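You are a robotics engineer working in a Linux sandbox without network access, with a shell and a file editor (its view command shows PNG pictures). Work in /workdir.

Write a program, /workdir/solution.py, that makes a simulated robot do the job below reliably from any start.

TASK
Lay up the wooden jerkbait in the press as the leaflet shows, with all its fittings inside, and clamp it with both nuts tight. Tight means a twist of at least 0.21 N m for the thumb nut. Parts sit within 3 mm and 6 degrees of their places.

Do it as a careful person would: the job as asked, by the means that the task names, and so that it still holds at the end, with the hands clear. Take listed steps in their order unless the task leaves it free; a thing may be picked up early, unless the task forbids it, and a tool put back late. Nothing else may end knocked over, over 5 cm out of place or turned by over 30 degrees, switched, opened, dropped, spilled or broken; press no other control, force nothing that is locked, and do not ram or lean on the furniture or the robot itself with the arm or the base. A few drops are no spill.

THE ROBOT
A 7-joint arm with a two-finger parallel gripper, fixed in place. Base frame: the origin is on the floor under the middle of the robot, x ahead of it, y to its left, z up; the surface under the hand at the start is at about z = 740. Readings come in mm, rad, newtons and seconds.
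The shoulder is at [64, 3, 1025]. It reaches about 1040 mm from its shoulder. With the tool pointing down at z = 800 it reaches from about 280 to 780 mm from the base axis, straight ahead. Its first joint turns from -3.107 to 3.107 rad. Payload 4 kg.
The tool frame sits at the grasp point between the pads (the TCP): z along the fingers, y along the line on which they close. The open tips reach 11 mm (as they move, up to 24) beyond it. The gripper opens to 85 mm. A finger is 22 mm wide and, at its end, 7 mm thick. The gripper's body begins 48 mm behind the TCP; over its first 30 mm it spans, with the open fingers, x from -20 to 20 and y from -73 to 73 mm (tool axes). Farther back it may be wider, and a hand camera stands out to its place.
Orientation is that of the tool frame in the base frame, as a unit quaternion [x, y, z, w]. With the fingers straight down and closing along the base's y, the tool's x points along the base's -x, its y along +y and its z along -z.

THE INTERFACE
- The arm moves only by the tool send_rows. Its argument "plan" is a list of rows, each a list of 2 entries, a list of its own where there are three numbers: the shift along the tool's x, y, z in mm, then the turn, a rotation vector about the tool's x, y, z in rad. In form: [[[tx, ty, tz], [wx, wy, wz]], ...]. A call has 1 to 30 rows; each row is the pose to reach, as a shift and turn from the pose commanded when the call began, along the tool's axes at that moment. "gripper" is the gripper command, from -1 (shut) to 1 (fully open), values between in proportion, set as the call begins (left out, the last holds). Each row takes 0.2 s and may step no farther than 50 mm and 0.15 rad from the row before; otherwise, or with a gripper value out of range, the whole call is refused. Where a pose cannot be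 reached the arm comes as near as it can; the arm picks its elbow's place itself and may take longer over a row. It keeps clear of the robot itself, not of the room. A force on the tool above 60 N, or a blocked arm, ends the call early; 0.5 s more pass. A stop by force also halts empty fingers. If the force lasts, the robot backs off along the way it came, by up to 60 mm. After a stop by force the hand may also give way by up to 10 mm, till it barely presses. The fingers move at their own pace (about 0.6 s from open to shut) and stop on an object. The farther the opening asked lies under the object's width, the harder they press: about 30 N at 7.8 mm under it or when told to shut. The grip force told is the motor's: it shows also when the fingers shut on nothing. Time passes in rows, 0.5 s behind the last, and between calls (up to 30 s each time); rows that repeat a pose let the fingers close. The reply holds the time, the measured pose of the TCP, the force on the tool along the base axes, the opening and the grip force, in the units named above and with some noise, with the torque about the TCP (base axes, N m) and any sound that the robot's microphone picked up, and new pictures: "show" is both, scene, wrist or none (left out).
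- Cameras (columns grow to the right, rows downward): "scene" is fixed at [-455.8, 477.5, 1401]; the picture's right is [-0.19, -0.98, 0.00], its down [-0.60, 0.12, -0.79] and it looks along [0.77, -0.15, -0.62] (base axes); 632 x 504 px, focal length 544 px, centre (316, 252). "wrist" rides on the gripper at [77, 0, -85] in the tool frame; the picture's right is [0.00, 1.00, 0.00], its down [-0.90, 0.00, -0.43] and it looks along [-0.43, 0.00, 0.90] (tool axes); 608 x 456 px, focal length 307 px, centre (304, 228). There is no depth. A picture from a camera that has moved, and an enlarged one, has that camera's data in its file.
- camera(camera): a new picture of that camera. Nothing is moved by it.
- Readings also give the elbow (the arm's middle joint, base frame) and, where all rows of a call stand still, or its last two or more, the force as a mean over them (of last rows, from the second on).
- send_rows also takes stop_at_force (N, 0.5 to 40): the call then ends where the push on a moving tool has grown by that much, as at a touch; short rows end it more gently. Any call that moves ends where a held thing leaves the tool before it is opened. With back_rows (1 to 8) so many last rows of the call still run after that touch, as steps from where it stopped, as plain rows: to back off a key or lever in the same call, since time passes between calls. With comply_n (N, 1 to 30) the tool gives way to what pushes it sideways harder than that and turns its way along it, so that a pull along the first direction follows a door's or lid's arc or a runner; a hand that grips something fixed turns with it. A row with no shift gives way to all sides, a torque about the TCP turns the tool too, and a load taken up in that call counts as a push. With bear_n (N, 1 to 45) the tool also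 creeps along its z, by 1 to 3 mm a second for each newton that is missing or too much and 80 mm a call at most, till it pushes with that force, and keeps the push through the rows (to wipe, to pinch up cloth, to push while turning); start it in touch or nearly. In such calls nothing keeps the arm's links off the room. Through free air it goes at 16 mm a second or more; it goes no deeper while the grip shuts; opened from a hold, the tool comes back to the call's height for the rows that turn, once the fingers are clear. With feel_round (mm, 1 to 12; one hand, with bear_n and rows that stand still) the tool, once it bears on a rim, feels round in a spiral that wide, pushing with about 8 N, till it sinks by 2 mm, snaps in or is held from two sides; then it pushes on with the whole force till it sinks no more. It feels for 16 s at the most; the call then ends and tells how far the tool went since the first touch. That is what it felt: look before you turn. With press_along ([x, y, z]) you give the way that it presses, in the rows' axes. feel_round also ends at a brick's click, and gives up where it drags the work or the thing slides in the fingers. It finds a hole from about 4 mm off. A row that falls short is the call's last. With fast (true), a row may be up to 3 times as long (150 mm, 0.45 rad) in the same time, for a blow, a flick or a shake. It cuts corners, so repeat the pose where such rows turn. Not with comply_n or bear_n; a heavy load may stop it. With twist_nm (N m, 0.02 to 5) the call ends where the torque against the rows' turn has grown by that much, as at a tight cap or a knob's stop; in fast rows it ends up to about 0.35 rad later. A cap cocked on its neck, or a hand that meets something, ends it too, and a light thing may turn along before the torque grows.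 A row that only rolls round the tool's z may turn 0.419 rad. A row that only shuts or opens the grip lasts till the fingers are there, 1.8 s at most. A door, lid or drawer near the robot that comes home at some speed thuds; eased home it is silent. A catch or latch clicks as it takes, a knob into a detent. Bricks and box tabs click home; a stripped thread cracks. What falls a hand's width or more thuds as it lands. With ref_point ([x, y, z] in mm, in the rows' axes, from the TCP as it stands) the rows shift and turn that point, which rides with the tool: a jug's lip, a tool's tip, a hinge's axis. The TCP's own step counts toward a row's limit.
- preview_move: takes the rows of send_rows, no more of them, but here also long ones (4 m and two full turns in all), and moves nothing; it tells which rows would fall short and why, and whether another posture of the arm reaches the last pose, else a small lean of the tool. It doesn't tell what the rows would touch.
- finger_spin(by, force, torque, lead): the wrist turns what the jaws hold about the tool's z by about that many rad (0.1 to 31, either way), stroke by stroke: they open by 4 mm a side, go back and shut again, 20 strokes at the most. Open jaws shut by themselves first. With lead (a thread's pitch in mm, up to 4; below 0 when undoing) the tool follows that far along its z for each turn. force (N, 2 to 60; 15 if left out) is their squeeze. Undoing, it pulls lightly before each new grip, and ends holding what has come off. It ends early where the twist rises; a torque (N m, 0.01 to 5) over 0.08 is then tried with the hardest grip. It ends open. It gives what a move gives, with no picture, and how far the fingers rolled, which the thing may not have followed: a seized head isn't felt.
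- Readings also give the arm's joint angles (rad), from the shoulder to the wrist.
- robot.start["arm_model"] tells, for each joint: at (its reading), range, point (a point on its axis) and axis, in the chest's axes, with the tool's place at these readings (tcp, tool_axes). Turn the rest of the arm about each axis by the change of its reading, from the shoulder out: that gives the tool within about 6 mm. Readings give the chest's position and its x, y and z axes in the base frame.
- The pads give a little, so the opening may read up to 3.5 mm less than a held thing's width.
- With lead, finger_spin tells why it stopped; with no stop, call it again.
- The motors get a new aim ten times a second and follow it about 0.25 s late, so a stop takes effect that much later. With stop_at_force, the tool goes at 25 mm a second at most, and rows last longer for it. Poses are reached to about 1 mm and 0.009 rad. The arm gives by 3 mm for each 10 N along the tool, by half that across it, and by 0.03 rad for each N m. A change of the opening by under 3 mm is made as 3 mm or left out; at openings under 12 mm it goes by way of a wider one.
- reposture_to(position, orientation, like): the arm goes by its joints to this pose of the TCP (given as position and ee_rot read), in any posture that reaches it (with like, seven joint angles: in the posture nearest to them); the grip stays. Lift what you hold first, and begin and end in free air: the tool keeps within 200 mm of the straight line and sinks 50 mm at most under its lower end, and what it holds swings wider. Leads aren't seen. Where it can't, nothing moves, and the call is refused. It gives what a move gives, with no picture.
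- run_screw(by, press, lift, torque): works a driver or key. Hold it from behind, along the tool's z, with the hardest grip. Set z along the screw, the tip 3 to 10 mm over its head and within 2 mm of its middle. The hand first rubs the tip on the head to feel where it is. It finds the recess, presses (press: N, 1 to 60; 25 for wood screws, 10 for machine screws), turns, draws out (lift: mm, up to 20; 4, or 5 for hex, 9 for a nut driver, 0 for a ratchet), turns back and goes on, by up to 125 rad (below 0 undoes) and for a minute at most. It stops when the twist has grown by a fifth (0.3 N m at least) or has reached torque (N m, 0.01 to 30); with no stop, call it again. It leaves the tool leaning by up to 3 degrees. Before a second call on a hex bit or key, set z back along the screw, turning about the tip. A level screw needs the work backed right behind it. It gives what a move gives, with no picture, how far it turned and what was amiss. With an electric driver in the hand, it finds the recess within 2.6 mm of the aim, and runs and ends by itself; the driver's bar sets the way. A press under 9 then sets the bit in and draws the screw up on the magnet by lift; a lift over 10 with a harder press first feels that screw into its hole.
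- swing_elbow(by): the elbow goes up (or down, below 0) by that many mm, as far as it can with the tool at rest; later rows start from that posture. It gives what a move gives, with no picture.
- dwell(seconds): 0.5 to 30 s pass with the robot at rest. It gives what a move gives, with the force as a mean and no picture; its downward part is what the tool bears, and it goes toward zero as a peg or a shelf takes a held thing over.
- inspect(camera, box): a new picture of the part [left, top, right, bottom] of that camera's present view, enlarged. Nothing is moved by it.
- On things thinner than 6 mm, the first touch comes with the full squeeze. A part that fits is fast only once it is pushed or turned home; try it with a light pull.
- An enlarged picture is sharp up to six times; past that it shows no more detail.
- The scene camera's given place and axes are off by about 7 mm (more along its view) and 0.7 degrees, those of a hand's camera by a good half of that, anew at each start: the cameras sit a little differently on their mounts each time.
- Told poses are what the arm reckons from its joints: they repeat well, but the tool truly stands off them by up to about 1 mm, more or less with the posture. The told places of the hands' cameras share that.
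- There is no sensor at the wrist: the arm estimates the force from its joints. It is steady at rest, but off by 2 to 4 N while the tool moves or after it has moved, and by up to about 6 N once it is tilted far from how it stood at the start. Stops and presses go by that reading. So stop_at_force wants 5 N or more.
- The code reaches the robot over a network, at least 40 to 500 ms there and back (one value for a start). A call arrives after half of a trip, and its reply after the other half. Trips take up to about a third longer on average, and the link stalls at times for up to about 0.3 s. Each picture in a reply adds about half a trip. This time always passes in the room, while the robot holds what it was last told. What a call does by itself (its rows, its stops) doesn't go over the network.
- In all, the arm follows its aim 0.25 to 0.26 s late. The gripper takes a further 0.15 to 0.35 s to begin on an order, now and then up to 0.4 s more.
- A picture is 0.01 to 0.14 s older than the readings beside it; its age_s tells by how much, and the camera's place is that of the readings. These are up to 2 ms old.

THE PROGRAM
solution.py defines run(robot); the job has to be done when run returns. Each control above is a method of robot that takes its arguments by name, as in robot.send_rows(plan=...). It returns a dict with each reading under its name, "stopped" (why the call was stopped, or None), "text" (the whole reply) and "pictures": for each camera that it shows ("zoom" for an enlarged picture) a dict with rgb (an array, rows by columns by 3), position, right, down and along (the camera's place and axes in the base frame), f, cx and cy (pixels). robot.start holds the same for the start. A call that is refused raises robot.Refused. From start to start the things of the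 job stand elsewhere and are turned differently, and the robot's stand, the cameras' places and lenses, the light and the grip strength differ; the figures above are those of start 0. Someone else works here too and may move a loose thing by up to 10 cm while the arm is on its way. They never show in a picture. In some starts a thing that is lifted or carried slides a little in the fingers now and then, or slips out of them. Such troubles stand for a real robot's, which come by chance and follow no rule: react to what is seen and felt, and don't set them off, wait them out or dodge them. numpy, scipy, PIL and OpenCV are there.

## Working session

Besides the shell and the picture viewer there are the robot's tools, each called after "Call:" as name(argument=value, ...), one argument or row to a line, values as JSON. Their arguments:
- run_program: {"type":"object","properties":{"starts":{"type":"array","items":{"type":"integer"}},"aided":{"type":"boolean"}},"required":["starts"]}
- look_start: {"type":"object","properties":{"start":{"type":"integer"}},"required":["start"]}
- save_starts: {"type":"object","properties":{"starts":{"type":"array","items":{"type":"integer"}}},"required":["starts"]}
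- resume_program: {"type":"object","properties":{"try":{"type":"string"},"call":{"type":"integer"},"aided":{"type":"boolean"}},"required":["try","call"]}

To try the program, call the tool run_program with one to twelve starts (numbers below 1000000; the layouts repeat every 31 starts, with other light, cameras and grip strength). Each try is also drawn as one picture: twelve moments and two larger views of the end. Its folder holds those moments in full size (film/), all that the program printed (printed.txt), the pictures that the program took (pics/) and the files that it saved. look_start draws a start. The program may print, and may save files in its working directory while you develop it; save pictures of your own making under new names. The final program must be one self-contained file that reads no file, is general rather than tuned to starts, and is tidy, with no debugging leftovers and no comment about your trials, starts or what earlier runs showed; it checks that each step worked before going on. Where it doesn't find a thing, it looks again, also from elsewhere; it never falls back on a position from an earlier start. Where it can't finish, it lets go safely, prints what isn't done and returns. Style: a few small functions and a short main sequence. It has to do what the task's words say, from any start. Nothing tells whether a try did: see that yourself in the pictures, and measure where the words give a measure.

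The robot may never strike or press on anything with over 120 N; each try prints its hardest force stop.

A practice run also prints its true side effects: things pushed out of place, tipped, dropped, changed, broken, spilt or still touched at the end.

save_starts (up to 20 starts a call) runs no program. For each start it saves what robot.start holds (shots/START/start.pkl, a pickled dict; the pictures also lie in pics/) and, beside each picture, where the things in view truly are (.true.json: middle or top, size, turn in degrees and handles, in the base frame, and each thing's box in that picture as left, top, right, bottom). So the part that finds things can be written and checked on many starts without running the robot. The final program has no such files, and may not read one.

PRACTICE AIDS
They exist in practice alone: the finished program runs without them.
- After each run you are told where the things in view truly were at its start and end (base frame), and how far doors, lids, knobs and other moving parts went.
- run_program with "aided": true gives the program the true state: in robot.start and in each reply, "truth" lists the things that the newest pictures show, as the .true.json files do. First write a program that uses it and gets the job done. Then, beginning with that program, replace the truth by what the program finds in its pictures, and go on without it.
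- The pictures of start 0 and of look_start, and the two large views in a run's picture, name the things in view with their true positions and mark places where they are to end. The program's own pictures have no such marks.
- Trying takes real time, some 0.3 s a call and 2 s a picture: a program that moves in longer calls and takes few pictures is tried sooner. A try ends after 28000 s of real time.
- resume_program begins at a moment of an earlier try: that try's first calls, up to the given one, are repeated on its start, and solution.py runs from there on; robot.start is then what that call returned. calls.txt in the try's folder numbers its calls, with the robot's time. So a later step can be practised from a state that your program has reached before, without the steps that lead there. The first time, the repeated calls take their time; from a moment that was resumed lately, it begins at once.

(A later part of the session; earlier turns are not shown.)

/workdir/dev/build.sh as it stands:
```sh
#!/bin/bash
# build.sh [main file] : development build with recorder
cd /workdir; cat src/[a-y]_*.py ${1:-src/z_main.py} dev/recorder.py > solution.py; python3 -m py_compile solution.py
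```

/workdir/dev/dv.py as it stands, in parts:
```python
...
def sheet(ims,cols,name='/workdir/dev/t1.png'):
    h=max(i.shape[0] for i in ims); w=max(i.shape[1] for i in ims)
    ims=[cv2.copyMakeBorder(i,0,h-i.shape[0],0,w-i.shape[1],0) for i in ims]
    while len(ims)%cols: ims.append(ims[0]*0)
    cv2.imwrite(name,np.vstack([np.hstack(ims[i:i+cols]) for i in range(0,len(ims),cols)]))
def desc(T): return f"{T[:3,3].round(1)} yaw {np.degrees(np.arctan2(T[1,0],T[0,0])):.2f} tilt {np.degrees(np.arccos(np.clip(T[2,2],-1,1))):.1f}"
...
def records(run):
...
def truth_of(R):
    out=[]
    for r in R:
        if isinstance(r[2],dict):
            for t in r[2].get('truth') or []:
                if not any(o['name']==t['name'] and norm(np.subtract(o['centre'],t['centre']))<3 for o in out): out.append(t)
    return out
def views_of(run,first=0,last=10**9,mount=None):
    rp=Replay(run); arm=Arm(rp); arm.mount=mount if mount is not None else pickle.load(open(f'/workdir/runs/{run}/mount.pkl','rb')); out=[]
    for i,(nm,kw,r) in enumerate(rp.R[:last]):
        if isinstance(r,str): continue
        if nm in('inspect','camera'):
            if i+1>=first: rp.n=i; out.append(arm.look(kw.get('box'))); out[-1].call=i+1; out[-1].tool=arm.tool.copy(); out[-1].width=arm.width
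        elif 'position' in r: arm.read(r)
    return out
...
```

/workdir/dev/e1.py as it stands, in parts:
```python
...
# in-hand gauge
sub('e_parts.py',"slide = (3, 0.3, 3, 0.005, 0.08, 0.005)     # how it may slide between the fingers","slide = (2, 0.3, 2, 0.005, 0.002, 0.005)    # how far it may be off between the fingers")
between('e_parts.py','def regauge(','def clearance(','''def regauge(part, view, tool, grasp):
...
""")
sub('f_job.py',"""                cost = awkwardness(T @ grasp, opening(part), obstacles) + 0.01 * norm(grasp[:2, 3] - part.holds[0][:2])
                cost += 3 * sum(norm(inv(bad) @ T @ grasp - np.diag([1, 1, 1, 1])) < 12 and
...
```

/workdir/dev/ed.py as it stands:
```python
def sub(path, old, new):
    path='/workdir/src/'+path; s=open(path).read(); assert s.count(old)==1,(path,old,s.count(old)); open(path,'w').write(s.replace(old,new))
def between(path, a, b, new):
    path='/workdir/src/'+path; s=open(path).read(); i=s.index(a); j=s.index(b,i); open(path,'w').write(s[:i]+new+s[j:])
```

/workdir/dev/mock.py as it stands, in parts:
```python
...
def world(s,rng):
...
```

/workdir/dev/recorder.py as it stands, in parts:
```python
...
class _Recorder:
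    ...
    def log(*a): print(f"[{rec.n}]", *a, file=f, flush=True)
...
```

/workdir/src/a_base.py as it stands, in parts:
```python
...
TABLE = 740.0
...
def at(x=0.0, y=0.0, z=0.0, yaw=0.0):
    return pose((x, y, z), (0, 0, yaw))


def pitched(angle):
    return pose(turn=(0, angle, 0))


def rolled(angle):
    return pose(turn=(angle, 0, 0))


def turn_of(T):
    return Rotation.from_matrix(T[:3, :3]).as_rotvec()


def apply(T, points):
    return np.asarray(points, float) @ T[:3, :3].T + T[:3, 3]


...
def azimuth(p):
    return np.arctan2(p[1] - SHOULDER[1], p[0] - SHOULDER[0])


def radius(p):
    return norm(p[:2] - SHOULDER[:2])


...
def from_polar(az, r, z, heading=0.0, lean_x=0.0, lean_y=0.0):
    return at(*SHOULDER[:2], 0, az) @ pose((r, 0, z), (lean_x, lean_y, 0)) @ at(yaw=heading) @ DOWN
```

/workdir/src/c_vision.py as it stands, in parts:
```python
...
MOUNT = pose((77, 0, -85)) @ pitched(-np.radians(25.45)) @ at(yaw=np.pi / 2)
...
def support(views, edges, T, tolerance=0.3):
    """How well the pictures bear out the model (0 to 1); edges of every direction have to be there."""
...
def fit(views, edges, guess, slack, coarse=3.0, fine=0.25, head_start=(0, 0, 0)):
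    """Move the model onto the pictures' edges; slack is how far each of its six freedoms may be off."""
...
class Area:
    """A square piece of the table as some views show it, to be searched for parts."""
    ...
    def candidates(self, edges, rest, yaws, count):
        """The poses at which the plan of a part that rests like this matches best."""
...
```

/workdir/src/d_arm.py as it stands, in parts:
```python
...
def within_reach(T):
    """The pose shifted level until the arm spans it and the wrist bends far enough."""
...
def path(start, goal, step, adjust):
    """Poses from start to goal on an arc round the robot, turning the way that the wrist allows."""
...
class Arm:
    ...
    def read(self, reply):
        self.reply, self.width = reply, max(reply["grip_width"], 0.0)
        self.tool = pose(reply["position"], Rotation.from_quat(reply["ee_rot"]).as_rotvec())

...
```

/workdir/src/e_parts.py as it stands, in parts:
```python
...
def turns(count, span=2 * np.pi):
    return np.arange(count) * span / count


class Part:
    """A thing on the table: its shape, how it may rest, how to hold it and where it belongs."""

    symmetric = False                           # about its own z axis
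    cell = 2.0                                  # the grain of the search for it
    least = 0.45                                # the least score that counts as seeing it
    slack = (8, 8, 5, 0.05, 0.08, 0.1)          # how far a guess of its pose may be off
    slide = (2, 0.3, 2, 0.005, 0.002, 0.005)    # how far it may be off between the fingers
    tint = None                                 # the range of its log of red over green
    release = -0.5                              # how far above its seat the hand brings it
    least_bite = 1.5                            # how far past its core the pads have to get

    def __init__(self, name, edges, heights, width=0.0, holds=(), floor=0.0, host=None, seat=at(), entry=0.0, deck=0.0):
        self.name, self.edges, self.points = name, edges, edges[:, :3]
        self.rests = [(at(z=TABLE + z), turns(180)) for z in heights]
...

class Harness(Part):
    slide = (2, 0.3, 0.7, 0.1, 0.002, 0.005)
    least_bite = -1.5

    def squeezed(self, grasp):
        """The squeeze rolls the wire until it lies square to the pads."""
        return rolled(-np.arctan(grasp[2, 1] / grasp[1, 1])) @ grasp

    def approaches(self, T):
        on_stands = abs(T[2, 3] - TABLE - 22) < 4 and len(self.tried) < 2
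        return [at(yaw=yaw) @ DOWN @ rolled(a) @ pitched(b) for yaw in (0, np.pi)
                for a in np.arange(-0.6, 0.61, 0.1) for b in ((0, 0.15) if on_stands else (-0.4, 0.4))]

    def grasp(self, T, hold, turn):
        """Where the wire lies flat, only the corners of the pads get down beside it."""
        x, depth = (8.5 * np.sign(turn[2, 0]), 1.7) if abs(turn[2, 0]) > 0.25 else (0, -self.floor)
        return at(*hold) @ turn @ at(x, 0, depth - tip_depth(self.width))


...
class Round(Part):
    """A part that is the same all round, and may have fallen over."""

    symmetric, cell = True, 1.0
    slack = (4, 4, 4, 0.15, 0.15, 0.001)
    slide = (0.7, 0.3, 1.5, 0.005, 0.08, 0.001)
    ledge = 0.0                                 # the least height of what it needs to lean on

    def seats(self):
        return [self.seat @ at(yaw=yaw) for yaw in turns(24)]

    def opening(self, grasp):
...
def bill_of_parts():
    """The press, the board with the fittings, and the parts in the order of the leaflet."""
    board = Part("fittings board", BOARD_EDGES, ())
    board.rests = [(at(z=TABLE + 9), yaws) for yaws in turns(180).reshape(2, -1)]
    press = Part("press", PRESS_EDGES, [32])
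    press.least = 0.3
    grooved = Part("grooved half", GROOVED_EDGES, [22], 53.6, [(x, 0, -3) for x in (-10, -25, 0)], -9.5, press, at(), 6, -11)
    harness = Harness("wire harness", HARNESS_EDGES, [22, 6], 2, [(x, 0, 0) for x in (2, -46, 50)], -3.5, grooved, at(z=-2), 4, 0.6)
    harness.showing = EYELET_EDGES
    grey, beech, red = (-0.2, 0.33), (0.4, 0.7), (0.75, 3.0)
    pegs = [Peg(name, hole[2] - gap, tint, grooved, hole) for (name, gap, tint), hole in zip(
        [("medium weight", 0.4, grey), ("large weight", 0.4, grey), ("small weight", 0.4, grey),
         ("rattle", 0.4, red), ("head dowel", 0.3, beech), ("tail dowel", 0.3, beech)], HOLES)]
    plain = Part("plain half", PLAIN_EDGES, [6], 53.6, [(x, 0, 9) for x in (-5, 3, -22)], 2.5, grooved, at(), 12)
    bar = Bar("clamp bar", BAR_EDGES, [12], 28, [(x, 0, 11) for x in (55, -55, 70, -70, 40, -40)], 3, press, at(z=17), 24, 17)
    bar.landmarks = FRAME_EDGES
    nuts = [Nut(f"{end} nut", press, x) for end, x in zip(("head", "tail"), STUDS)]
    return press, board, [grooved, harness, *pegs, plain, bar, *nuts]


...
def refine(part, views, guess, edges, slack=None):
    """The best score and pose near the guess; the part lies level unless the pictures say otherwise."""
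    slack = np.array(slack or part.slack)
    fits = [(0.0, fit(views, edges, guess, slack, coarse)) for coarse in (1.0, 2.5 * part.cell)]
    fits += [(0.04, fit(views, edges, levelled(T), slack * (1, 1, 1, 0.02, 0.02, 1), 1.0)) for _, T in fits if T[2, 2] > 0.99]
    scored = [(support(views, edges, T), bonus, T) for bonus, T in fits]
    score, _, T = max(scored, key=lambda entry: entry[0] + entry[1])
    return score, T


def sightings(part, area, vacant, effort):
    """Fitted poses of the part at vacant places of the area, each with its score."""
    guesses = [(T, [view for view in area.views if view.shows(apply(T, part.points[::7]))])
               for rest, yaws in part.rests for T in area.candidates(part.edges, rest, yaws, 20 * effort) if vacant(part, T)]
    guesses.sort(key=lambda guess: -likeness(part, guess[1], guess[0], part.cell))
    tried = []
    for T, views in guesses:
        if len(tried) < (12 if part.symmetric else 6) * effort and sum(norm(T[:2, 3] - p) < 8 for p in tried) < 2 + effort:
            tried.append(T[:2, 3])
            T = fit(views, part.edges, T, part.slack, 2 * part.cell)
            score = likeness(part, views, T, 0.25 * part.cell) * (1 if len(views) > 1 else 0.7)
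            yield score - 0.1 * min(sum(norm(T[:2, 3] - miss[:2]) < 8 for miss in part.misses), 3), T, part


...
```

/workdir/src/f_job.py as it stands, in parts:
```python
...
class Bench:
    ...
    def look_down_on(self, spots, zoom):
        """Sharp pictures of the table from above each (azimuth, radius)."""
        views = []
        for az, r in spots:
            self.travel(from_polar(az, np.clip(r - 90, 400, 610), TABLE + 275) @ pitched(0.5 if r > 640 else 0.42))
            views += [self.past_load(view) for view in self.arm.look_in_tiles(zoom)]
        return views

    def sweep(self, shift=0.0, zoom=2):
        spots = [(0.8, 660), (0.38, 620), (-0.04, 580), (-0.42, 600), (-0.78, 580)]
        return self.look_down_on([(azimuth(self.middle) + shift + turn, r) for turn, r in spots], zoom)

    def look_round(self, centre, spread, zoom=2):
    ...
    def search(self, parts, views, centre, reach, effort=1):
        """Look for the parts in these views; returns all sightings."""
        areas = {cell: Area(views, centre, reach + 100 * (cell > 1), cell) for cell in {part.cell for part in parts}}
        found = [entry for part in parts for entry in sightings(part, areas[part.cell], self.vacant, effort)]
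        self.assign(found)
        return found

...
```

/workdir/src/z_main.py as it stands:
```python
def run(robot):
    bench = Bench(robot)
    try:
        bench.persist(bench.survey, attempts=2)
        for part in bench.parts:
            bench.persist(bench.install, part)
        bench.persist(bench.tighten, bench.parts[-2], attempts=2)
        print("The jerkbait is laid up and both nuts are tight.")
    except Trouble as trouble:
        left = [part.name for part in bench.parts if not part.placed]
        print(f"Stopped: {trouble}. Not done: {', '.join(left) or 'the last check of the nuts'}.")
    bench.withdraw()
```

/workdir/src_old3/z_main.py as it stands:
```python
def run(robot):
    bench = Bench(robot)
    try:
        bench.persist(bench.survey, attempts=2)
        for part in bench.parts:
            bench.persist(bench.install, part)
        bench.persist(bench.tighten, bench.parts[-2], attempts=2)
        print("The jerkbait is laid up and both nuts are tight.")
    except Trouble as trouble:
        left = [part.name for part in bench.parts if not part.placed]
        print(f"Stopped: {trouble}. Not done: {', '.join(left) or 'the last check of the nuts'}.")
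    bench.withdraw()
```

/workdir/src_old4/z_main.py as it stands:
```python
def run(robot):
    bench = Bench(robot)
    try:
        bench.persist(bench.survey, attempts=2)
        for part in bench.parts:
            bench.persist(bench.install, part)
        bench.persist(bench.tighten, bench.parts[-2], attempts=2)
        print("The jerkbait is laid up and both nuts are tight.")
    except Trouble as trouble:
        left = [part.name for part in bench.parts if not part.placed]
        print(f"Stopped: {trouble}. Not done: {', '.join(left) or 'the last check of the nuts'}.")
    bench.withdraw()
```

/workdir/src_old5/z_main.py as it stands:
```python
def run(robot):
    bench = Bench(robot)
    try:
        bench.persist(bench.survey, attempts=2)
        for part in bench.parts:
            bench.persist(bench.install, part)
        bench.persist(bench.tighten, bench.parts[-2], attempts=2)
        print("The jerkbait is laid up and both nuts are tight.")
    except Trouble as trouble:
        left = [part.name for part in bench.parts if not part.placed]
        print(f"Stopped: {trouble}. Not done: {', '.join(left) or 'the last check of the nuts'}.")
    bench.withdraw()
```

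```bash
cd /workdir; grep -n "harness\|TROUBLE" runs/029_start191/log.txt | cut -c1-170 | head -40
```

```text
6:[51] found wire harness 0.74 [338.48 538.06 762.56] 0.02
35:[96] pick wire harness [  1.09 605.12 782.91   1.01   0.     0.02] grasp [ 2.   -0.   20.35] 0.0 [ 0.34  0.46 -0.21  1.95  0.11  0.44  0.07]
36:[101]   confirm wire harness 0.65 shift [0.72 1.17 0.14] at [339.2  539.23 762.7 ] tilt 0.0 colour 0.0
38:[105]   confirm wire harness 0.65 shift [ 0.07 -0.   -0.13] at [339.27 539.23 762.57] tilt 0.0 colour 0.0
41:[110] place wire harness [  0.66 523.81 794.26   0.32  -0.     0.  ]
44:[116] TROUBLE stopped in row 5: the held thing left the tool; the commanded pose is now the measured one
45:[118] find wire harness [473.4 321.9 820.7]
46:[173] found wire harness 0.35 [641.41 592.42 767.77] 0.04
47:[173] TROUBLE I can't get at the wire harness
48:[174] find wire harness [473.4 321.9 820.7]
49:[229] found wire harness 0.36 [472.64 324.21 769.53] 0.07
51:[233]   confirm wire harness 0.55 shift [-6.1   4.82 -1.61] at [466.54 329.04 767.93] tilt 0.078 colour 0.0
52:[233] CHECK wire harness 15.61 [ -0.78 -10.17  -2.84]
53:[233] pick wire harness [  0.68 521.79 791.73   0.32   0.15  -0.32] grasp [ 2.79  2.37 23.59] 0.41 [ 0.78  0.46 -0.06  1.96  0.19  0.43 -0.33]
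54:[238]   confirm wire harness 0.63 shift [-0.11 -0.34  4.22] at [466.43 328.7  772.15] tilt 0.17 colour 0.0
56:[242]   confirm wire harness 0.68 shift [-0.27  0.2   1.03] at [466.17 328.9  773.18] tilt 0.219 colour 0.0
59:[247] place wire harness [  0.66 523.12 800.38   0.32   0.13  -0.38]
66:[263]   confirm wire harness 0.7 shift [ 0.83  0.38 -3.67] at [476.22 322.83 770.45] tilt 0.0 colour 0.0
67:[263] CHECK wire harness 1.28 [-0.89  0.65 -0.28]
140:[409] TROUBLE the arm fell short
142:[413] TROUBLE the arm fell short
144:[417] TROUBLE the arm fell short
146:[421] TROUBLE the arm fell short
148:[425] TROUBLE the arm fell short
150:[429] TROUBLE the arm fell short
152:[433] TROUBLE the arm fell short
154:[437] TROUBLE the arm fell short
156:[441] TROUBLE the arm fell short
158:[445] TROUBLE the arm fell short
160:[449] TROUBLE the arm fell short
162:[453] TROUBLE the arm fell short
```

```bash
cd /workdir/dev; cat > t_h2.py <<'E'
from dv import *
import dv
dv.log=lambda *a:None
run='029_start191'
V=views_of(run,119,173); print(len(V),[v.call for v in V][:14])
C=views_of(run,234,242)
press,board,parts=bill_of_parts(); h=parts[1]
best=None
for yaw in turns(72):
  for r in (-.22,.22):
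    T=at(466.2,328.9,773.2,yaw)@rolled(r); s=support(C,h.edges,T,1.5)
    if best is None or s>best[0]: best=(s,T)
s,T=refine(h,C,best[1],h.edges); print('close',s,desc(T),turn_of(at(yaw=-np.arctan2(T[1,0],T[0,0]))@T))
V1=V[:12]
print('true pose in find views',support(V1,h.edges,T,.5),support(V1,h.edges,fit(V1,h.edges,T,h.slack,2),.5))
near=np.array([473.4,321.9,820])
for name,rests,slack in [('old',h.rests,h.slack),('z32',[(at(z=TABLE+32),turns(180))],h.slack),('z32 roll slack',[(at(z=TABLE+32),turns(180))],(8,8,5,.2,.08,.1)),('rolled',[(at(z=TABLE+32)@rolled(a),turns(180)) for a in(-.22,.22)],(8,8,5,.2,.08,.1))]:
  for cell in (2.0,1.2):
    h.rests,h.slack,h.cell=rests,slack,cell; t=time.time()
    A=Area(V1,near,300,cell)
    c=[(k,round(norm(G[:2,3]-T[:2,3]))) for rest,y in rests for k,G in enumerate(A.candidates(h.edges,rest,y,60)) if norm(G[:2,3]-T[:2,3])<10 and G[:3,0]@T[:3,0]>.9]
    S=sorted(sightings(h,A,lambda p,T:True,3),key=lambda e:-e[0])[:2]
    print(name,cell,c,[(round(s,2),G[:3,3].round()) for s,G,_ in S],round(time.time()-t))
E
python3 t_h2.py
```

```text
44 [120, 121, 122, 123, 125, 126, 127, 128, 130, 131, 132, 133, 135, 136]
close 0.6812531423848494 [466.2 328.9 773.2] yaw -122.57 tilt 13.0 [ 0.23 -0.    0.  ]
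true pose in find views 0.6529445535170711 0.761542532151648
old 2.0 [] [(np.float64(0.28), array([435., 343., 756.])), (np.float64(0.27), array([475., 324., 764.]))] 3
old 1.2 [(0, 2), (5, 4)] [(np.float64(0.61), array([466., 328., 770.])), (np.float64(0.38), array([359., 229., 766.]))] 6
z32 2.0 [] [(np.float64(0.33), array([478., 408., 766.])), (np.float64(0.29), array([539., 377., 771.]))] 2
z32 1.2 [(0, 1), (12, 9)] [(np.float64(0.68), array([466., 329., 773.])), (np.float64(0.44), array([360., 229., 773.]))] 3
z32 roll slack 2.0 [] [(np.float64(0.4), array([479., 408., 758.])), (np.float64(0.29), array([539., 377., 772.]))] 2
z32 roll slack 1.2 [(0, 1), (12, 9)] [(np.float64(0.68), array([466., 329., 773.])), (np.float64(0.43), array([360., 229., 773.]))] 3
rolled 2.0 [] [(np.float64(0.4), array([479., 408., 758.])), (np.float64(0.32), array([478., 409., 772.]))] 2
rolled 1.2 [(0, 1), (0, 1), (15, 9)] [(np.float64(0.68), array([466., 329., 773.])), (np.float64(0.68), array([466., 329., 773.]))] 6
```

```bash
cd /workdir/dev; python3 - <<'E'
from ed import *
sub('e_parts.py','''    cell = 2.0                                  # the grain of the search for it
''','''    cell = 2.0                                  # the grain of the search for it
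    rough = 2.0                                 # how far off the search may leave it
''')
sub('e_parts.py','''class Harness(Part):
''','''class Harness(Part):
    cell = 1.25
''')
sub('e_parts.py','symmetric, cell = True, 1.0','symmetric, cell, rough = True, 1.0, 1.0')
sub('e_parts.py','(1.0, 2.5 * part.cell)','(1.0, 2.5 * part.rough)')
sub('e_parts.py','guess[0], part.cell))','guess[0], part.rough))')
sub('e_parts.py','part.slack, 2 * part.cell)','part.slack, 2 * part.rough)')
sub('e_parts.py','T, 0.25 * part.cell)','T, 0.25 * part.rough)')
sub('e_parts.py','HARNESS_EDGES, [22, 6], 2','HARNESS_EDGES, [22, 6, 32], 2')
E
cat > t_h3.py <<'E'
from dv import *
import dv,re
dv.log=lambda *a:None
press,board,parts=bill_of_parts(); h=parts[1]
if sys.argv[1]=='0':
    V=views_of('029_start191',119,135); t=time.time()
    S=sorted(sightings(h,Area(V,np.array([473.4,321.9,820]),300,h.cell),lambda p,T:True,3),key=lambda e:-e[0])[:2]
    print([(round(s,2),G[:3,3].round()) for s,G,_ in S],round(time.time()-t))
for d in sorted(glob.glob('/workdir/runs/029_*'))[int(sys.argv[1])::2]:
    run=os.path.basename(d); L=open(d+'/log.txt').read()
    m=list(re.finditer(r'\[(\d+)\] found press [\d.]+ \[(.*)\]',L))[-1]; p=np.array(m[2].split(),float); n=int(m[1])
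    V=views_of(run,n-25,n)[-20:]; t=time.time()
    S=sorted(sightings(h,Area(V,p,660,h.cell),lambda p,T:True,1),key=lambda e:-e[0])[:3]
    print(run,[(round(float(s),2),G[:3,3].round()) for s,G,_ in S],round(time.time()-t),re.search(r'found wire harness (.*)',L)[1],flush=True)
E
python3 t_h3.py 0 > /tmp/a0 & python3 t_h3.py 1 > /tmp/a1; wait; cat /tmp/a0 /tmp/a1 | sed 's/array//g'
```

```text
[(np.float64(0.76), ([466., 329., 773.])), (np.float64(0.72), ([466., 329., 772.]))] 4
029_start104 [(0.73, ([116., 724., 762.])), (0.73, ([116., 724., 762.])), (0.58, ([115., 724., 760.]))] 20 0.73 [115.8  723.75 761.99] 0.0
029_start114 [(0.71, ([267., 802., 761.])), (0.71, ([267., 802., 761.])), (0.37, ([269., 805., 753.]))] 22 0.71 [267.   801.7  761.31] 0.01
029_start143 [(0.71, ([206., 594., 762.])), (0.71, ([206., 594., 762.])), (0.5, ([205., 594., 755.]))] 21 0.71 [205.6  593.63 761.92] 0.02
029_start160 [(0.71, ([340., 540., 761.])), (0.71, ([340., 540., 762.])), (0.5, ([340., 541., 753.]))] 22 0.71 [339.6  540.43 761.48] 0.01
029_start106 [(0.79, ([244., 585., 762.])), (0.78, ([244., 585., 762.])), (0.58, ([244., 586., 756.]))] 21 0.79 [243.93 585.3  762.01] 0.01
029_start120 [(0.72, ([232., 671., 762.])), (0.72, ([232., 671., 762.])), (0.71, ([232., 671., 762.]))] 21 0.72 [231.71 671.48 762.26] 0.03
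029_start152 [(0.66, ([238., 657., 761.])), (0.66, ([238., 657., 761.])), (0.66, ([238., 657., 761.]))] 21 0.66 [238.4  657.21 761.26] 0.01
029_start191 [(0.74, ([338., 538., 763.])), (0.74, ([338., 538., 763.])), (0.51, ([338., 538., 756.]))] 20 0.74 [338.48 538.06 762.56] 0.02
029_start99 [(0.75, ([180., 716., 761.])), (0.75, ([180., 716., 761.])), (0.45, ([180., 718., 751.]))] 22 0.75 [180.48 716.01 761.16] 0.0Traceback (most recent call last):
  File "/workdir/dev/t_h3.py", line 14, in <module>
    print(run,[(round(float(s),2),G[:3,3].round()) for s,G,_ in S],round(time.time()-t),re.search(r'found wire harness (.*)',L)[1],flush=True)
                                                                                        ~~~~~~~~~~~~~~~~~~~~~~~~~~~~~~~~~~~~~~~^^^
TypeError: 'NoneType' object is not subscriptable
```

```bash
cd /workdir/dev; head -30 ../runs/029_start97/log.txt | cut -c1-140; sed -i "s/,re.search(r'found wire harness (.\*)',L)\[1\]//; s#029_\*'))\[int(sys.argv\[1\])::2\]#029_start97'))#" t_h3.py; python3 t_h3.py 1
```

```text
[11] calibration 0.8517393235257806 [ 4.55  5.4  -5.82] [ 5.93 -2.3   3.57]
[11] find press [375.38 473.13 790.  ]
[26] found press 0.79 [338.21 593.11 770.59] 0.0
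[51] found grooved half 0.85 [ 89.45 706.88 765.03] 0.0
[51] found clamp bar 0.84 [670.53 227.73 754.33] 0.0
[51] found press 0.78 [338.52 592.72 771.95] 0.0
[51] found fittings board 0.75 [608.   291.08 747.24] 0.01
[51] found plain half 0.65 [141.93 767.91 747.36] 0.01
[51] wall [669.66 -37.1  739.45] [212.13 679.72  31.18] [188.81 275.41]
[51] leaflet 0.64 [124.58 506.46 738.87]
[66] found head dowel 0.65 [611.46 338.12 759.14] 0.01
[66] found medium weight 0.65 [638.25 281.5  757.62] 0.01
[66] found small weight 0.64 [580.99 318.97 759.45] 0.01
[66] found large weight 0.61 [597.32 362.18 759.16] 0.02
[66] found head nut 0.6 [650.23 320.04 747.77] 0.05
[66] found tail dowel 0.6 [518.33 358.02 759.78] 0.01
[66] found tail nut 0.57 [616.73 430.44 748.95] 0.02
[66] found rattle 0.56 [613.65 249.12 760.71] 0.05
[66] TROUBLE I can't get at the grooved half
[67] find grooved half [ 89.45 706.88 765.03]
[82] found grooved half 0.78 [ 89.47 707.19 764.42] 0.01
[82] TROUBLE I can't get at the grooved half
[83] find grooved half [ 89.45 706.88 765.03]
[98] found grooved half 0.68 [ 89.69 707.63 763.01] 0.02
[98] TROUBLE I can't get at the grooved half
[99] find grooved half [ 89.45 706.88 765.03]
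[114] found grooved half 0.6 [ 89.62 707.6  763.23] 0.02
[114] TROUBLE I can't get at the grooved half
[115] find grooved half [ 89.45 706.88 765.03]
[130] found grooved half 0.58 [ 89.74 707.22 764.66] 0.01
029_start97 [(0.32, array([ 90., 709., 763.])), (0.29, array([ 90., 708., 764.])), (0.25, array([ 12., 753., 764.]))] 21
```

```bash
cd /workdir/dev; python3 - <<'E'
from dv import *
run='029_start97'
s,R=records(run)
for t in truth_of(R[:70]):
    if t['name'] in('wire harness','grooved lure half','plain lure half','glue press') or 'leaf' in t['name']: print(t['name'],t['centre'],t['yaw'],round(azimuth(np.array(t['centre'])),2),round(radius(np.array(t['centre']))))
V=views_of(run,26,51)[-20:]
print([v.call for v in V])
P=plan_view
ims=[cv2.resize(v.rgb[...,::-1],(456,342)) for v in V[:8]]
sheet([ims[i] for i in (0,2,4,6,1,3,5,7)],4)
E
```

```text
glue press [339.0, 594.0, 777.0] -113.0 1.13 656
grooved lure half [90.0, 709.0, 757.0] -41.0 1.53 710
wire harness [190.0, 824.0, 762.0] -41.0 1.41 834
plain lure half [143.0, 769.0, 757.0] -41.0 1.46 773
[28, 29, 30, 31, 33, 34, 35, 36, 38, 39, 40, 41, 43, 44, 45, 46, 48, 49, 50, 51]
```

View /workdir/dev/t1.png

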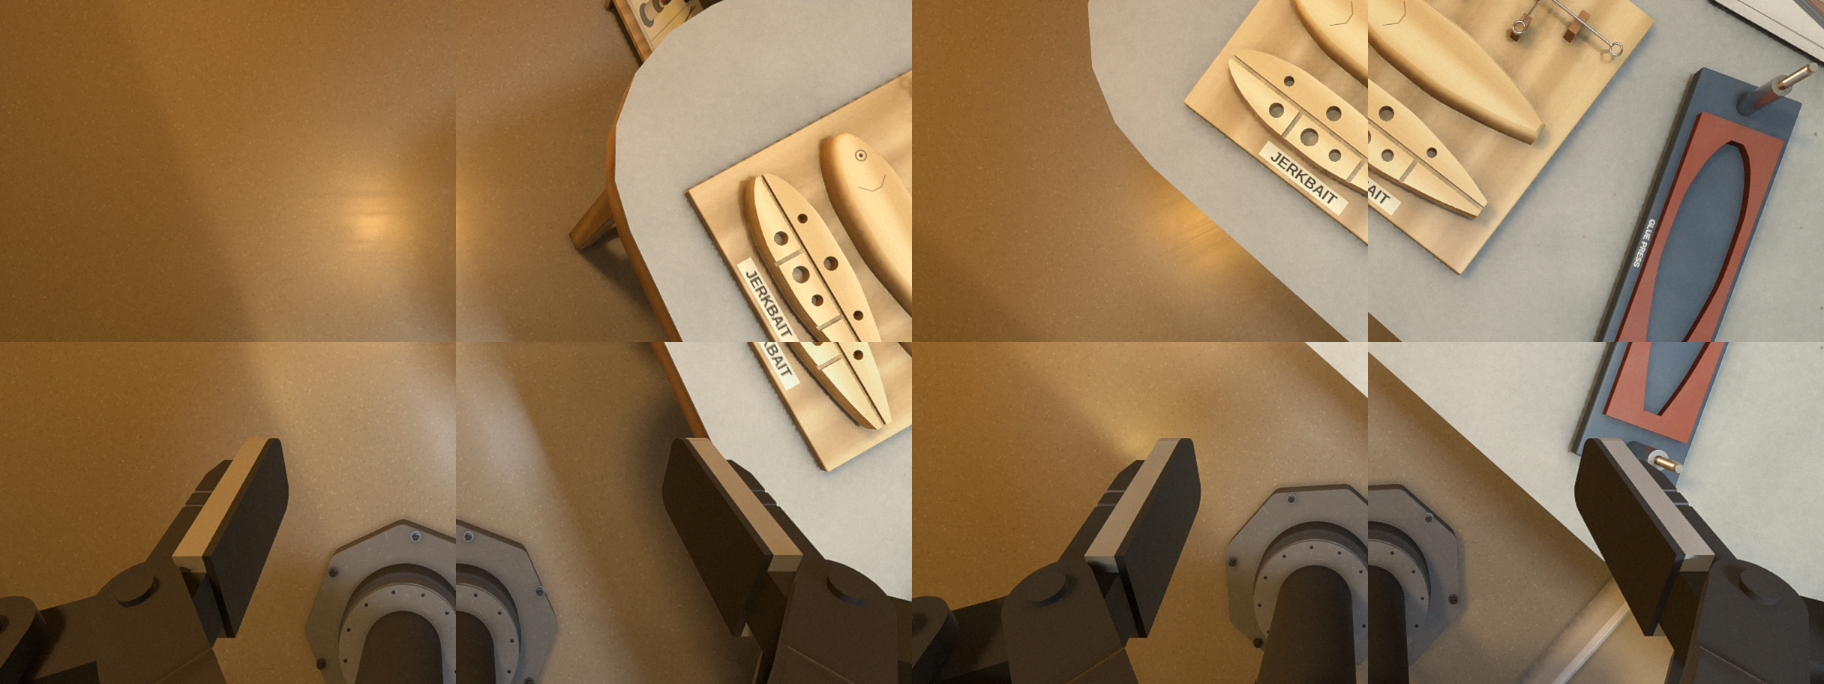

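```bash
cd /workdir/dev; cat > t_cov.py <<'E'
from mock import *
press,board,parts=bill_of_parts(); P={p.name:p for p in [press,board]+parts}
Ws={s:world(s,None) for s in range(31)}
def seen(W,spots,name):
    pts=apply(W[name],P[name].points); tot=np.zeros(len(pts),bool)
    for az,r in spots:
        T=within_reach(from_polar(az,np.clip(r-90,400,610),TABLE+275)@pitched(0.5 if r>640 else 0.42))
        p=apply(inv(T@MOUNT),pts); u=300*p[:,0]/p[:,2]; v=300*p[:,1]/p[:,2]
        tot|=(abs(u)<300)&(abs(v)<224)&~((v>60)&(abs(u)>80))
    return tot.mean()
def test(f,verbose=False):
    out=[]
    for s,W in Ws.items():
        m=W['press'][:3,3]; spots=f(azimuth(m),radius(m))
        out+=[(round(seen(W,spots,n),2),s,n) for n in ['grooved half','wire harness','plain half','clamp bar','fittings board','press'] if n in W]
    return sorted(out)[:7]
print(sorted((round(radius(W['press'][:3,3])),round(radius(W['wire harness'][:3,3])),round(azimuth(W['wire harness'][:3,3])-azimuth(W['press'][:3,3]),2)) for W in Ws.values() if 'wire harness' in W))
print(test(lambda a,r:[(a+t,q) for t,q in [(0.8, 660), (0.38, 620), (-0.04, 580), (-0.42, 600), (-0.78, 580)]]))
print(test(lambda a,r:[(a+t,r+q) for t,q in [(0.75, 120), (0.38, 100), (-0.04, 40), (-0.42, 60), (-0.78, 40)]]))
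print(test(lambda a,r:[(a+t*540/r,r+q) for t,q in [(0.75, 120), (0.38, 100), (-0.04, 40), (-0.42, 60), (-0.78, 40)]]))
E
python3 t_cov.py | sed 's/np.float64//g'
```

```text
[(448, 651, (0.41)), (457, 611, (0.54)), (464, 613, (0.59)), (467, 649, (0.45)), (491, 725, (0.51)), (499, 644, (0.43)), (499, 703, (0.48)), (506, 726, (0.5)), (508, 661, (0.47)), (509, 705, (0.46)), (513, 679, (0.42)), (513, 694, (0.36)), (515, 692, (0.54)), (517, 656, (0.36)), (518, 727, (0.47)), (521, 636, (0.5)), (526, 608, (0.43)), (532, 806, (0.4)), (534, 755, (0.49)), (537, 681, (0.52)), (551, 729, (0.32)), (555, 748, (0.45)), (556, 687, (0.41)), (560, 779, (0.32)), (565, 795, (0.36)), (566, 718, (0.33)), (594, 812, (0.42)), (618, 872, (0.39)), (620, 763, (0.47)), (656, 849, (0.27)), (659, 829, (0.36))]
[((0.56), 4, 'wire harness'), ((0.78), 20, 'wire harness'), ((0.82), 7, 'clamp bar'), ((0.82), 28, 'clamp bar'), ((0.84), 8, 'clamp bar'), ((0.84), 15, 'clamp bar'), ((0.92), 9, 'clamp bar')]
[((0.75), 9, 'press'), ((0.81), 28, 'clamp bar'), ((0.83), 15, 'clamp bar'), ((0.89), 19, 'clamp bar'), ((0.93), 12, 'clamp bar'), ((0.93), 23, 'press'), ((0.94), 29, 'clamp bar')]
[((0.69), 4, 'clamp bar'), ((0.8), 9, 'press'), ((0.81), 28, 'clamp bar'), ((0.82), 21, 'clamp bar'), ((0.83), 15, 'clamp bar'), ((0.83), 19, 'clamp bar'), ((0.88), 12, 'clamp bar')]
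```

```bash
cd /workdir/dev; cat >> t_cov.py <<'E'
print(test(lambda a,r:[(a+t,q) for t,q in [(0.75, r+120), (0.38, r+100), (-0.04, 580), (-0.42, 600), (-0.78, 580)]]))
E
python3 t_cov.py | sed 's/np.float64//g' | tail -1
python3 - <<'E'
from ed import *
sub('f_job.py','''        spots = [(0.8, 660), (0.38, 620), (-0.04, 580), (-0.42, 600), (-0.78, 580)]
        return self.look_down_on([(azimuth(self.middle) + shift + turn, r) for turn, r in spots], zoom)
''','''        az, r = azimuth(self.middle) + shift, radius(self.middle)
        spots = [(az + 0.75, r + 120), (az + 0.38, r + 100), (az - 0.04, 580), (az - 0.42, 600), (az - 0.78, 580)]
        return self.look_down_on(spots, zoom)
''')
E
cd ..; dev/build.sh
```

```text
[((0.82), 7, 'clamp bar'), ((0.82), 28, 'clamp bar'), ((0.84), 8, 'clamp bar'), ((0.84), 15, 'clamp bar'), ((0.92), 9, 'clamp bar'), ((0.93), 17, 'clamp bar'), ((0.98), 9, 'fittings board')]
```

Call:
run_program(
  starts=[222,253,128,164,157,175,131,139,134,138],
  aided=true,
)

```text
start 222: the program ran to its end; ended at 1295 s after 802 calls; force stops 0; side effects: none; picture: runs/030_start222/film.png
truly, at the start (base frame, mm): glue press middle [475.0, 323.0, 777.0], turned -124.0 degrees; grooved lure half middle [193.0, 453.0, 757.0], turned -59.0 degrees; wire harness middle [325.0, 531.0, 762.0], turned -59.0 degrees; large lead weight middle [729.0, 138.0, 759.0], turned -85.0 degrees; medium lead weight middle [547.0, 161.0, 759.0], turned -112.0 degrees; small lead weight middle [646.0, 137.0, 759.0], turned -155.0 degrees; red rattle middle [689.0, 135.0, 759.0], turned 93.0 degrees; beech dowel middle [663.0, 225.0, 753.0], turned -8.0 degrees; beech dowel middle [587.0, 179.0, 753.0], turned 166.0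 degrees; plain lure half middle [262.0, 494.0, 757.0], turned -59.0 degrees; clamp bar middle [712.0, 36.0, 763.0], turned 44.0 degrees; thumb nut middle [638.0, 186.0, 757.0], turned -46.0 degrees; thumb nut middle [690.0, 77.0, 757.0], turned -34.0 degrees; jerkbait leaflet middle [664.0, 560.0, 873.0], turned -51.0 degrees; jerkbait board middle [266.0, 496.0, 750.0], turned -59.0 degrees; weights board middle [650.0, 101.0, 747.0], turned -46.0 degrees
truly, at the end (base frame, mm): glue press middle [476.0, 323.0, 777.0], turned -124.0 degrees; grooved lure half middle [476.0, 324.0, 763.0], turned -124.0 degrees; wire harness middle [461.0, 333.0, 770.0], turned -123.0 degrees; plain lure half middle [475.0, 324.0, 780.0], turned -124.0 degrees; clamp bar middle [475.0, 323.0, 797.0], turned 56.0 degrees; thumb nut middle [551.0, 435.0, 813.0], turned -54.0 degrees; thumb nut middle [400.0, 211.0, 813.0], turned -55.0 degrees; jerkbait board middle [266.0, 496.0, 750.0], turned -59.0 degrees; weights board middle [650.0, 101.0, 747.0], turned -46.0 degrees; jerkbait leaflet middle [664.0, 560.0, 873.0], turned -51.0 degrees
The jerkbait is laid up and both nuts are tight.
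calls 802 cpu 102

start 253: the program ran to its end; ended at 1275 s after 682 calls; force stops 0; side effects: none; picture: runs/030_start253/film.png
truly, at the start (base frame, mm): glue press middle [475.0, 323.0, 777.0], turned -124.0 degrees; grooved lure half middle [193.0, 453.0, 757.0], turned -59.0 degrees; wire harness middle [325.0, 531.0, 762.0], turned -59.0 degrees; large lead weight middle [729.0, 138.0, 759.0], turned -85.0 degrees; medium lead weight middle [547.0, 161.0, 759.0], turned -112.0 degrees; small lead weight middle [646.0, 137.0, 759.0], turned -155.0 degrees; red rattle middle [689.0, 135.0, 759.0], turned 93.0 degrees; beech dowel middle [663.0, 225.0, 753.0], turned -8.0 degrees; beech dowel middle [587.0, 179.0, 753.0], turned 166.0 degrees; plain lure half middle [262.0, 494.0, 757.0], turned -59.0 degrees; clamp bar middle [712.0, 36.0, 763.0], turned 44.0 degrees; thumb nut middle [638.0, 186.0, 757.0], turned -46.0 degrees; thumb nut middle [690.0, 77.0, 757.0], turned -34.0 degrees; weights board middle [650.0, 101.0, 747.0], turned -46.0 degrees
truly, at the end (base frame, mm): glue press middle [475.0, 324.0, 777.0], turned -124.0 degrees; grooved lure half middle [476.0, 324.0, 763.0], turned -124.0 degrees; wire harness middle [461.0, 333.0, 770.0], turned -124.0 degrees; plain lure half middle [476.0, 323.0, 780.0], turned -124.0 degrees; clamp bar middle [476.0, 323.0, 797.0], turned 56.0 degrees; thumb nut middle [400.0, 212.0, 813.0], turned -81.0 degrees; jerkbait board middle [266.0, 496.0, 750.0], turned -59.0 degrees; weights board middle [650.0, 101.0, 747.0], turned -46.0 degrees; jerkbait leaflet middle [664.0, 560.0, 873.0], turned -51.0 degrees
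The jerkbait is laid up and both nuts are tight.
calls 682 cpu 96

start 128: the program ran to its end; ended at 1077 s after 675 calls; force stops 0; side effects: none; picture: runs/030_start128/film.png
truly, at the start (base frame, mm): glue press middle [339.0, 594.0, 777.0], turned -113.0 degrees; grooved lure half middle [90.0, 709.0, 757.0], turned -41.0 degrees; wire harness middle [190.0, 824.0, 762.0], turned -41.0 degrees; large lead weight middle [599.0, 362.0, 759.0], turned 164.0 degrees; medium lead weight middle [639.0, 281.0, 759.0], turned 149.0 degrees; small lead weight middle [582.0, 319.0, 759.0], turned -48.0 degrees; red rattle middle [615.0, 249.0, 761.0], turned -45.0 degrees; beech dowel middle [613.0, 338.0, 759.0], turned -155.0 degrees; beech dowel middle [520.0, 358.0, 759.0], turned 41.0 degrees; plain lure half middle [143.0, 769.0, 757.0], turned -41.0 degrees; clamp bar middle [672.0, 228.0, 763.0], turned 45.0 degrees; thumb nut middle [618.0, 431.0, 757.0], turned -55.0 degrees; thumb nut middle [651.0, 320.0, 757.0], turned -45.0 degrees; weights board middle [608.0, 291.0, 747.0], turned -45.0 degrees
truly, at the end (base frame, mm): glue press middle [340.0, 594.0, 777.0], turned -113.0 degrees; grooved lure half middle [340.0, 595.0, 763.0], turned -113.0 degrees; wire harness middle [324.0, 601.0, 770.0], turned -113.0 degrees; plain lure half middle [340.0, 594.0, 780.0], turned -113.0 degrees; clamp bar middle [340.0, 593.0, 797.0], turned 67.0 degrees; thumb nut middle [287.0, 470.0, 813.0], turned -68.0 degrees; thumb nut middle [393.0, 718.0, 813.0], turned -47.0 degrees
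The jerkbait is laid up and both nuts are tight.
calls 675 cpu 92

start 164: the program ran to its end; ended at 1277 s after 651 calls; force stops 0; side effects: none; picture: runs/030_start164/film.png
truly, at the start (base frame, mm): glue press middle [412.0, 478.0, 777.0], turned 21.0 degrees; grooved lure half middle [150.0, 645.0, 757.0], turned -30.0 degrees; wire harness middle [226.0, 778.0, 762.0], turned -30.0 degrees; large lead weight middle [703.0, 274.0, 759.0], turned 103.0 degrees; medium lead weight middle [642.0, 243.0, 761.0], turned -52.0 degrees; small lead weight middle [649.0, 338.0, 759.0], turned -44.0 degrees; red rattle middle [573.0, 367.0, 759.0], turned -83.0 degrees; beech dowel middle [517.0, 292.0, 761.0], turned -48.0 degrees; beech dowel middle [597.0, 344.0, 759.0], turned 76.0 degrees; plain lure half middle [190.0, 715.0, 757.0], turned -30.0 degrees; clamp bar middle [697.0, 219.0, 763.0], turned 42.0 degrees; thumb nut middle [484.0, 320.0, 753.0], turned -149.0 degrees; thumb nut middle [622.0, 419.0, 757.0], turned -74.0 degrees; weights board middle [637.0, 286.0, 747.0], turned -48.0 degrees
truly, at the end (base frame, mm): glue press middle [412.0, 478.0, 777.0], turned 21.0 degrees; grooved lure half middle [411.0, 479.0, 763.0], turned 21.0 degrees; wire harness middle [417.0, 463.0, 770.0], turned 21.0 degrees; plain lure half middle [411.0, 479.0, 780.0], turned 21.0 degrees; clamp bar middle [411.0, 478.0, 797.0], turned 21.0 degrees; thumb nut middle [538.0, 526.0, 813.0], turned 13.0 degrees; thumb nut middle [286.0, 429.0, 813.0], turned -76.0 degrees; jerkbait board middle [192.0, 719.0, 750.0], turned -30.0 degrees
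The jerkbait is laid up and both nuts are tight.
calls 651 cpu 92

start 157: the program ran to its end; ended at 1303 s after 1602 calls; force stops 0; side effects: jerk nut0 on the floor; picture: runs/030_start157/film.png
truly, at the start (base frame, mm): glue press middle [330.0, 357.0, 777.0], turned 29.0 degrees; grooved lure half middle [78.0, 528.0, 757.0], turned -51.0 degrees; wire harness middle [197.0, 623.0, 762.0], turned -51.0 degrees; large lead weight middle [576.0, -9.0, 761.0], turned -46.0 degrees; medium lead weight middle [546.0, 146.0, 759.0], turned 118.0 degrees; small lead weight middle [465.0, 96.0, 759.0], turned -106.0 degrees; red rattle middle [614.0, 93.0, 759.0], turned 132.0 degrees; beech dowel middle [620.0, 138.0, 759.0], turned 127.0 degrees; beech dowel middle [711.0, 109.0, 759.0], turned -42.0 degrees; plain lure half middle [141.0, 578.0, 757.0], turned -51.0 degrees; clamp bar middle [644.0, -30.0, 763.0], turned 42.0 degrees; thumb nut middle [662.0, 107.0, 757.0], turned -132.0 degrees; thumb nut middle [643.0, 189.0, 757.0], turned -107.0 degrees; weights board middle [613.0, 75.0, 747.0], turned -46.0 degrees
truly, at the end (base frame, mm): glue press middle [330.0, 357.0, 777.0], turned 29.0 degrees; grooved lure half middle [330.0, 358.0, 763.0], turned 29.0 degrees; wire harness middle [338.0, 343.0, 770.0], turned 29.0 degrees; plain lure half middle [330.0, 358.0, 780.0], turned 29.0 degrees; clamp bar middle [330.0, 357.0, 797.0], turned 29.0 degrees; thumb nut middle [643.0, 189.0, 757.0], turned -107.0 degrees; weights board middle [613.0, 75.0, 747.0], turned -46.0 degrees
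Stopped: I can't find the head nut. Not done: head nut, tail nut.
calls 1602 cpu 266

start 175: the program ran to its end; ended at 1053 s after 655 calls; force stops 0; side effects: none; picture: runs/030_start175/film.png
truly, at the start (base frame, mm): glue press middle [378.0, 530.0, 777.0], turned 131.0 degrees; grooved lure half middle [97.0, 722.0, 757.0], turned -35.0 degrees; wire harness middle [185.0, 847.0, 762.0], turned -35.0 degrees; large lead weight middle [663.0, 291.0, 759.0], turned 31.0 degrees; medium lead weight middle [688.0, 312.0, 759.0], turned 88.0 degrees; small lead weight middle [562.0, 326.0, 759.0], turned 39.0 degrees; red rattle middle [624.0, 243.0, 761.0], turned -39.0 degrees; beech dowel middle [666.0, 334.0, 759.0], turned 94.0 degrees; beech dowel middle [632.0, 365.0, 759.0], turned 12.0 degrees; plain lure half middle [143.0, 787.0, 757.0], turned -35.0 degrees; clamp bar middle [683.0, 228.0, 763.0], turned 51.0 degrees; thumb nut middle [573.0, 399.0, 757.0], turned -121.0 degrees; thumb nut middle [618.0, 314.0, 757.0], turned -15.0 degrees
truly, at the end (base frame, mm): glue press middle [377.0, 529.0, 777.0], turned 131.0 degrees; grooved lure half middle [378.0, 529.0, 763.0], turned 131.0 degrees; wire harness middle [392.0, 540.0, 770.0], turned 131.0 degrees; plain lure half middle [378.0, 530.0, 780.0], turned 131.0 degrees; clamp bar middle [378.0, 530.0, 797.0], turned 131.0 degrees; thumb nut middle [289.0, 631.0, 813.0], turned -109.0 degrees; thumb nut middle [466.0, 427.0, 813.0], turned -54.0 degrees; weights board middle [613.0, 285.0, 747.0], turned -39.0 degrees
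The jerkbait is laid up and both nuts are tight.
calls 655 cpu 92

start 131: the program ran to its end; ended at 1182 s after 685 calls; force stops 0; side effects: none; picture: runs/030_start131/film.png
truly, at the start (base frame, mm): glue press middle [346.0, 482.0, 777.0], turned 44.0 degrees; grooved lure half middle [111.0, 635.0, 757.0], turned -42.0 degrees; wire harness middle [212.0, 749.0, 762.0], turned -42.0 degrees; large lead weight middle [586.0, 152.0, 761.0], turned -50.0 degrees; medium lead weight middle [651.0, 258.0, 759.0], turned -82.0 degrees; small lead weight middle [622.0, 355.0, 759.0], turned 22.0 degrees; red rattle middle [572.0, 318.0, 759.0], turned -9.0 degrees; beech dowel middle [541.0, 307.0, 759.0], turned 170.0 degrees; beech dowel middle [605.0, 284.0, 759.0], turned 60.0 degrees; plain lure half middle [164.0, 695.0, 757.0], turned -42.0 degrees; clamp bar middle [742.0, 206.0, 762.0], turned -139.0 degrees; thumb nut middle [736.0, 266.0, 757.0], turned 156.0 degrees; thumb nut middle [680.0, 299.0, 757.0], turned 99.0 degrees
truly, at the end (base frame, mm): glue press middle [346.0, 482.0, 777.0], turned 44.0 degrees; grooved lure half middle [346.0, 483.0, 763.0], turned 44.0 degrees; wire harness middle [358.0, 471.0, 770.0], turned 44.0 degrees; plain lure half middle [346.0, 484.0, 780.0], turned 44.0 degrees; clamp bar middle [345.0, 482.0, 797.0], turned 44.0 degrees; thumb nut middle [443.0, 575.0, 813.0], turned 177.0 degrees; thumb nut middle [248.0, 389.0, 813.0], turned 145.0 degrees; jerkbait board middle [167.0, 699.0, 750.0], turned -42.0 degrees
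The jerkbait is laid up and both nuts are tight.
calls 685 cpu 99

start 139: the program ran to its end; ended at 1076 s after 642 calls; force stops 0; side effects: none; picture: runs/030_start139/film.png
truly, at the start (base frame, mm): glue press middle [449.0, 366.0, 777.0], turned -137.0 degrees; grooved lure half middle [153.0, 600.0, 757.0], turned -60.0 degrees; wire harness middle [288.0, 704.0, 762.0], turned -51.0 degrees; large lead weight middle [702.0, 172.0, 759.0], turned 14.0 degrees; medium lead weight middle [589.0, 261.0, 761.0], turned -56.0 degrees; small lead weight middle [665.0, 196.0, 759.0], turned 136.0 degrees; red rattle middle [685.0, 302.0, 759.0], turned -23.0 degrees; beech dowel middle [656.0, 227.0, 759.0], turned -126.0 degrees; beech dowel middle [676.0, 133.0, 759.0], turned 52.0 degrees; plain lure half middle [232.0, 658.0, 757.0], turned -51.0 degrees; clamp bar middle [732.0, 125.0, 763.0], turned -148.0 degrees; thumb nut middle [635.0, 280.0, 757.0], turned -161.0 degrees; thumb nut middle [698.0, 254.0, 757.0], turned -90.0 degrees; weights board middle [657.0, 205.0, 747.0], turned -56.0 degrees
truly, at the end (base frame, mm): glue press middle [449.0, 365.0, 777.0], turned -137.0 degrees; grooved lure half middle [450.0, 366.0, 763.0], turned -137.0 degrees; wire harness middle [438.0, 378.0, 770.0], turned -137.0 degrees; plain lure half middle [450.0, 366.0, 780.0], turned -137.0 degrees; clamp bar middle [449.0, 365.0, 797.0], turned -137.0 degrees; thumb nut middle [547.0, 458.0, 813.0], turned 173.0 degrees; thumb nut middle [350.0, 273.0, 813.0], turned -96.0 degrees; weights board middle [657.0, 205.0, 747.0], turned -56.0 degrees
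The jerkbait is laid up and both nuts are tight.
calls 642 cpu 93

start 134: the program ran to its end; ended at 1191 s after 683 calls; force stops 0; side effects: none; picture: runs/030_start134/film.png
truly, at the start (base frame, mm): glue press middle [340.0, 374.0, 777.0], turned 171.0 degrees; grooved lure half middle [47.0, 537.0, 757.0], turned -54.0 degrees; wire harness middle [170.0, 627.0, 762.0], turned -54.0 degrees; large lead weight middle [627.0, 230.0, 759.0], turned -82.0 degrees; small lead weight middle [689.0, 129.0, 759.0], turned -164.0 degrees; red rattle middle [641.0, 117.0, 759.0], turned 127.0 degrees; beech dowel middle [465.0, 92.0, 759.0], turned 7.0 degrees; beech dowel middle [547.0, 189.0, 759.0], turned 46.0 degrees; plain lure half middle [111.0, 584.0, 757.0], turned -54.0 degrees; clamp bar middle [638.0, 38.0, 759.0], turned -38.0 degrees; thumb nut middle [549.0, 253.0, 757.0], turned -91.0 degrees; thumb nut middle [500.0, 214.0, 757.0], turned -127.0 degrees; weights board middle [577.0, 134.0, 747.0], turned -45.0 degrees
truly, at the end (base frame, mm): glue press middle [340.0, 374.0, 777.0], turned 171.0 degrees; grooved lure half middle [341.0, 374.0, 763.0], turned 172.0 degrees; wire harness middle [344.0, 391.0, 770.0], turned 171.0 degrees; plain lure half middle [341.0, 374.0, 780.0], turned 172.0 degrees; clamp bar middle [340.0, 374.0, 797.0], turned -9.0 degrees; thumb nut middle [474.0, 354.0, 813.0], turned -108.0 degrees; thumb nut middle [207.0, 395.0, 813.0], turned -120.0 degrees; weights board middle [577.0, 134.0, 747.0], turned -45.0 degrees; jerkbait leaflet middle [579.0, 546.0, 873.0], turned -38.0 degrees
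The jerkbait is laid up and both nuts are tight.
calls 683 cpu 101

start 138: the program ran to its end; ended at 1105 s after 678 calls; force stops 0; side effects: none; picture: runs/030_start138/film.png
truly, at the start (base frame, mm): glue press middle [400.0, 390.0, 777.0], turned -115.0 degrees; grooved lure half middle [172.0, 492.0, 757.0], turned -43.0 degrees; wire harness middle [275.0, 603.0, 762.0], turned -43.0 degrees; large lead weight middle [745.0, 181.0, 759.0], turned 68.0 degrees; medium lead weight middle [621.0, 196.0, 759.0], turned -26.0 degrees; small lead weight middle [696.0, 190.0, 759.0], turned -138.0 degrees; red rattle middle [636.0, 277.0, 759.0], turned 112.0 degrees; beech dowel middle [516.0, 138.0, 759.0], turned -92.0 degrees; plain lure half middle [226.0, 550.0, 757.0], turned -43.0 degrees; clamp bar middle [716.0, 46.0, 759.0], turned 129.0 degrees; thumb nut middle [653.0, 228.0, 757.0], turned -46.0 degrees; thumb nut middle [706.0, 149.0, 757.0], turned 48.0 degrees; jerkbait board middle [229.0, 554.0, 750.0], turned -43.0 degrees
truly, at the end (base frame, mm): glue press middle [399.0, 390.0, 777.0], turned -115.0 degrees; grooved lure half middle [400.0, 391.0, 763.0], turned -115.0 degrees; wire harness middle [384.0, 399.0, 770.0], turned -115.0 degrees; plain lure half middle [400.0, 391.0, 780.0], turned -115.0 degrees; clamp bar middle [399.0, 391.0, 797.0], turned 64.0 degrees; thumb nut middle [457.0, 512.0, 813.0], turned -41.0 degrees; thumb nut middle [341.0, 268.0, 813.0], turned 62.0 degrees; jerkbait board middle [229.0, 554.0, 750.0], turned -43.0 degrees
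The jerkbait is laid up and both nuts are tight.
calls 678 cpu 99
```

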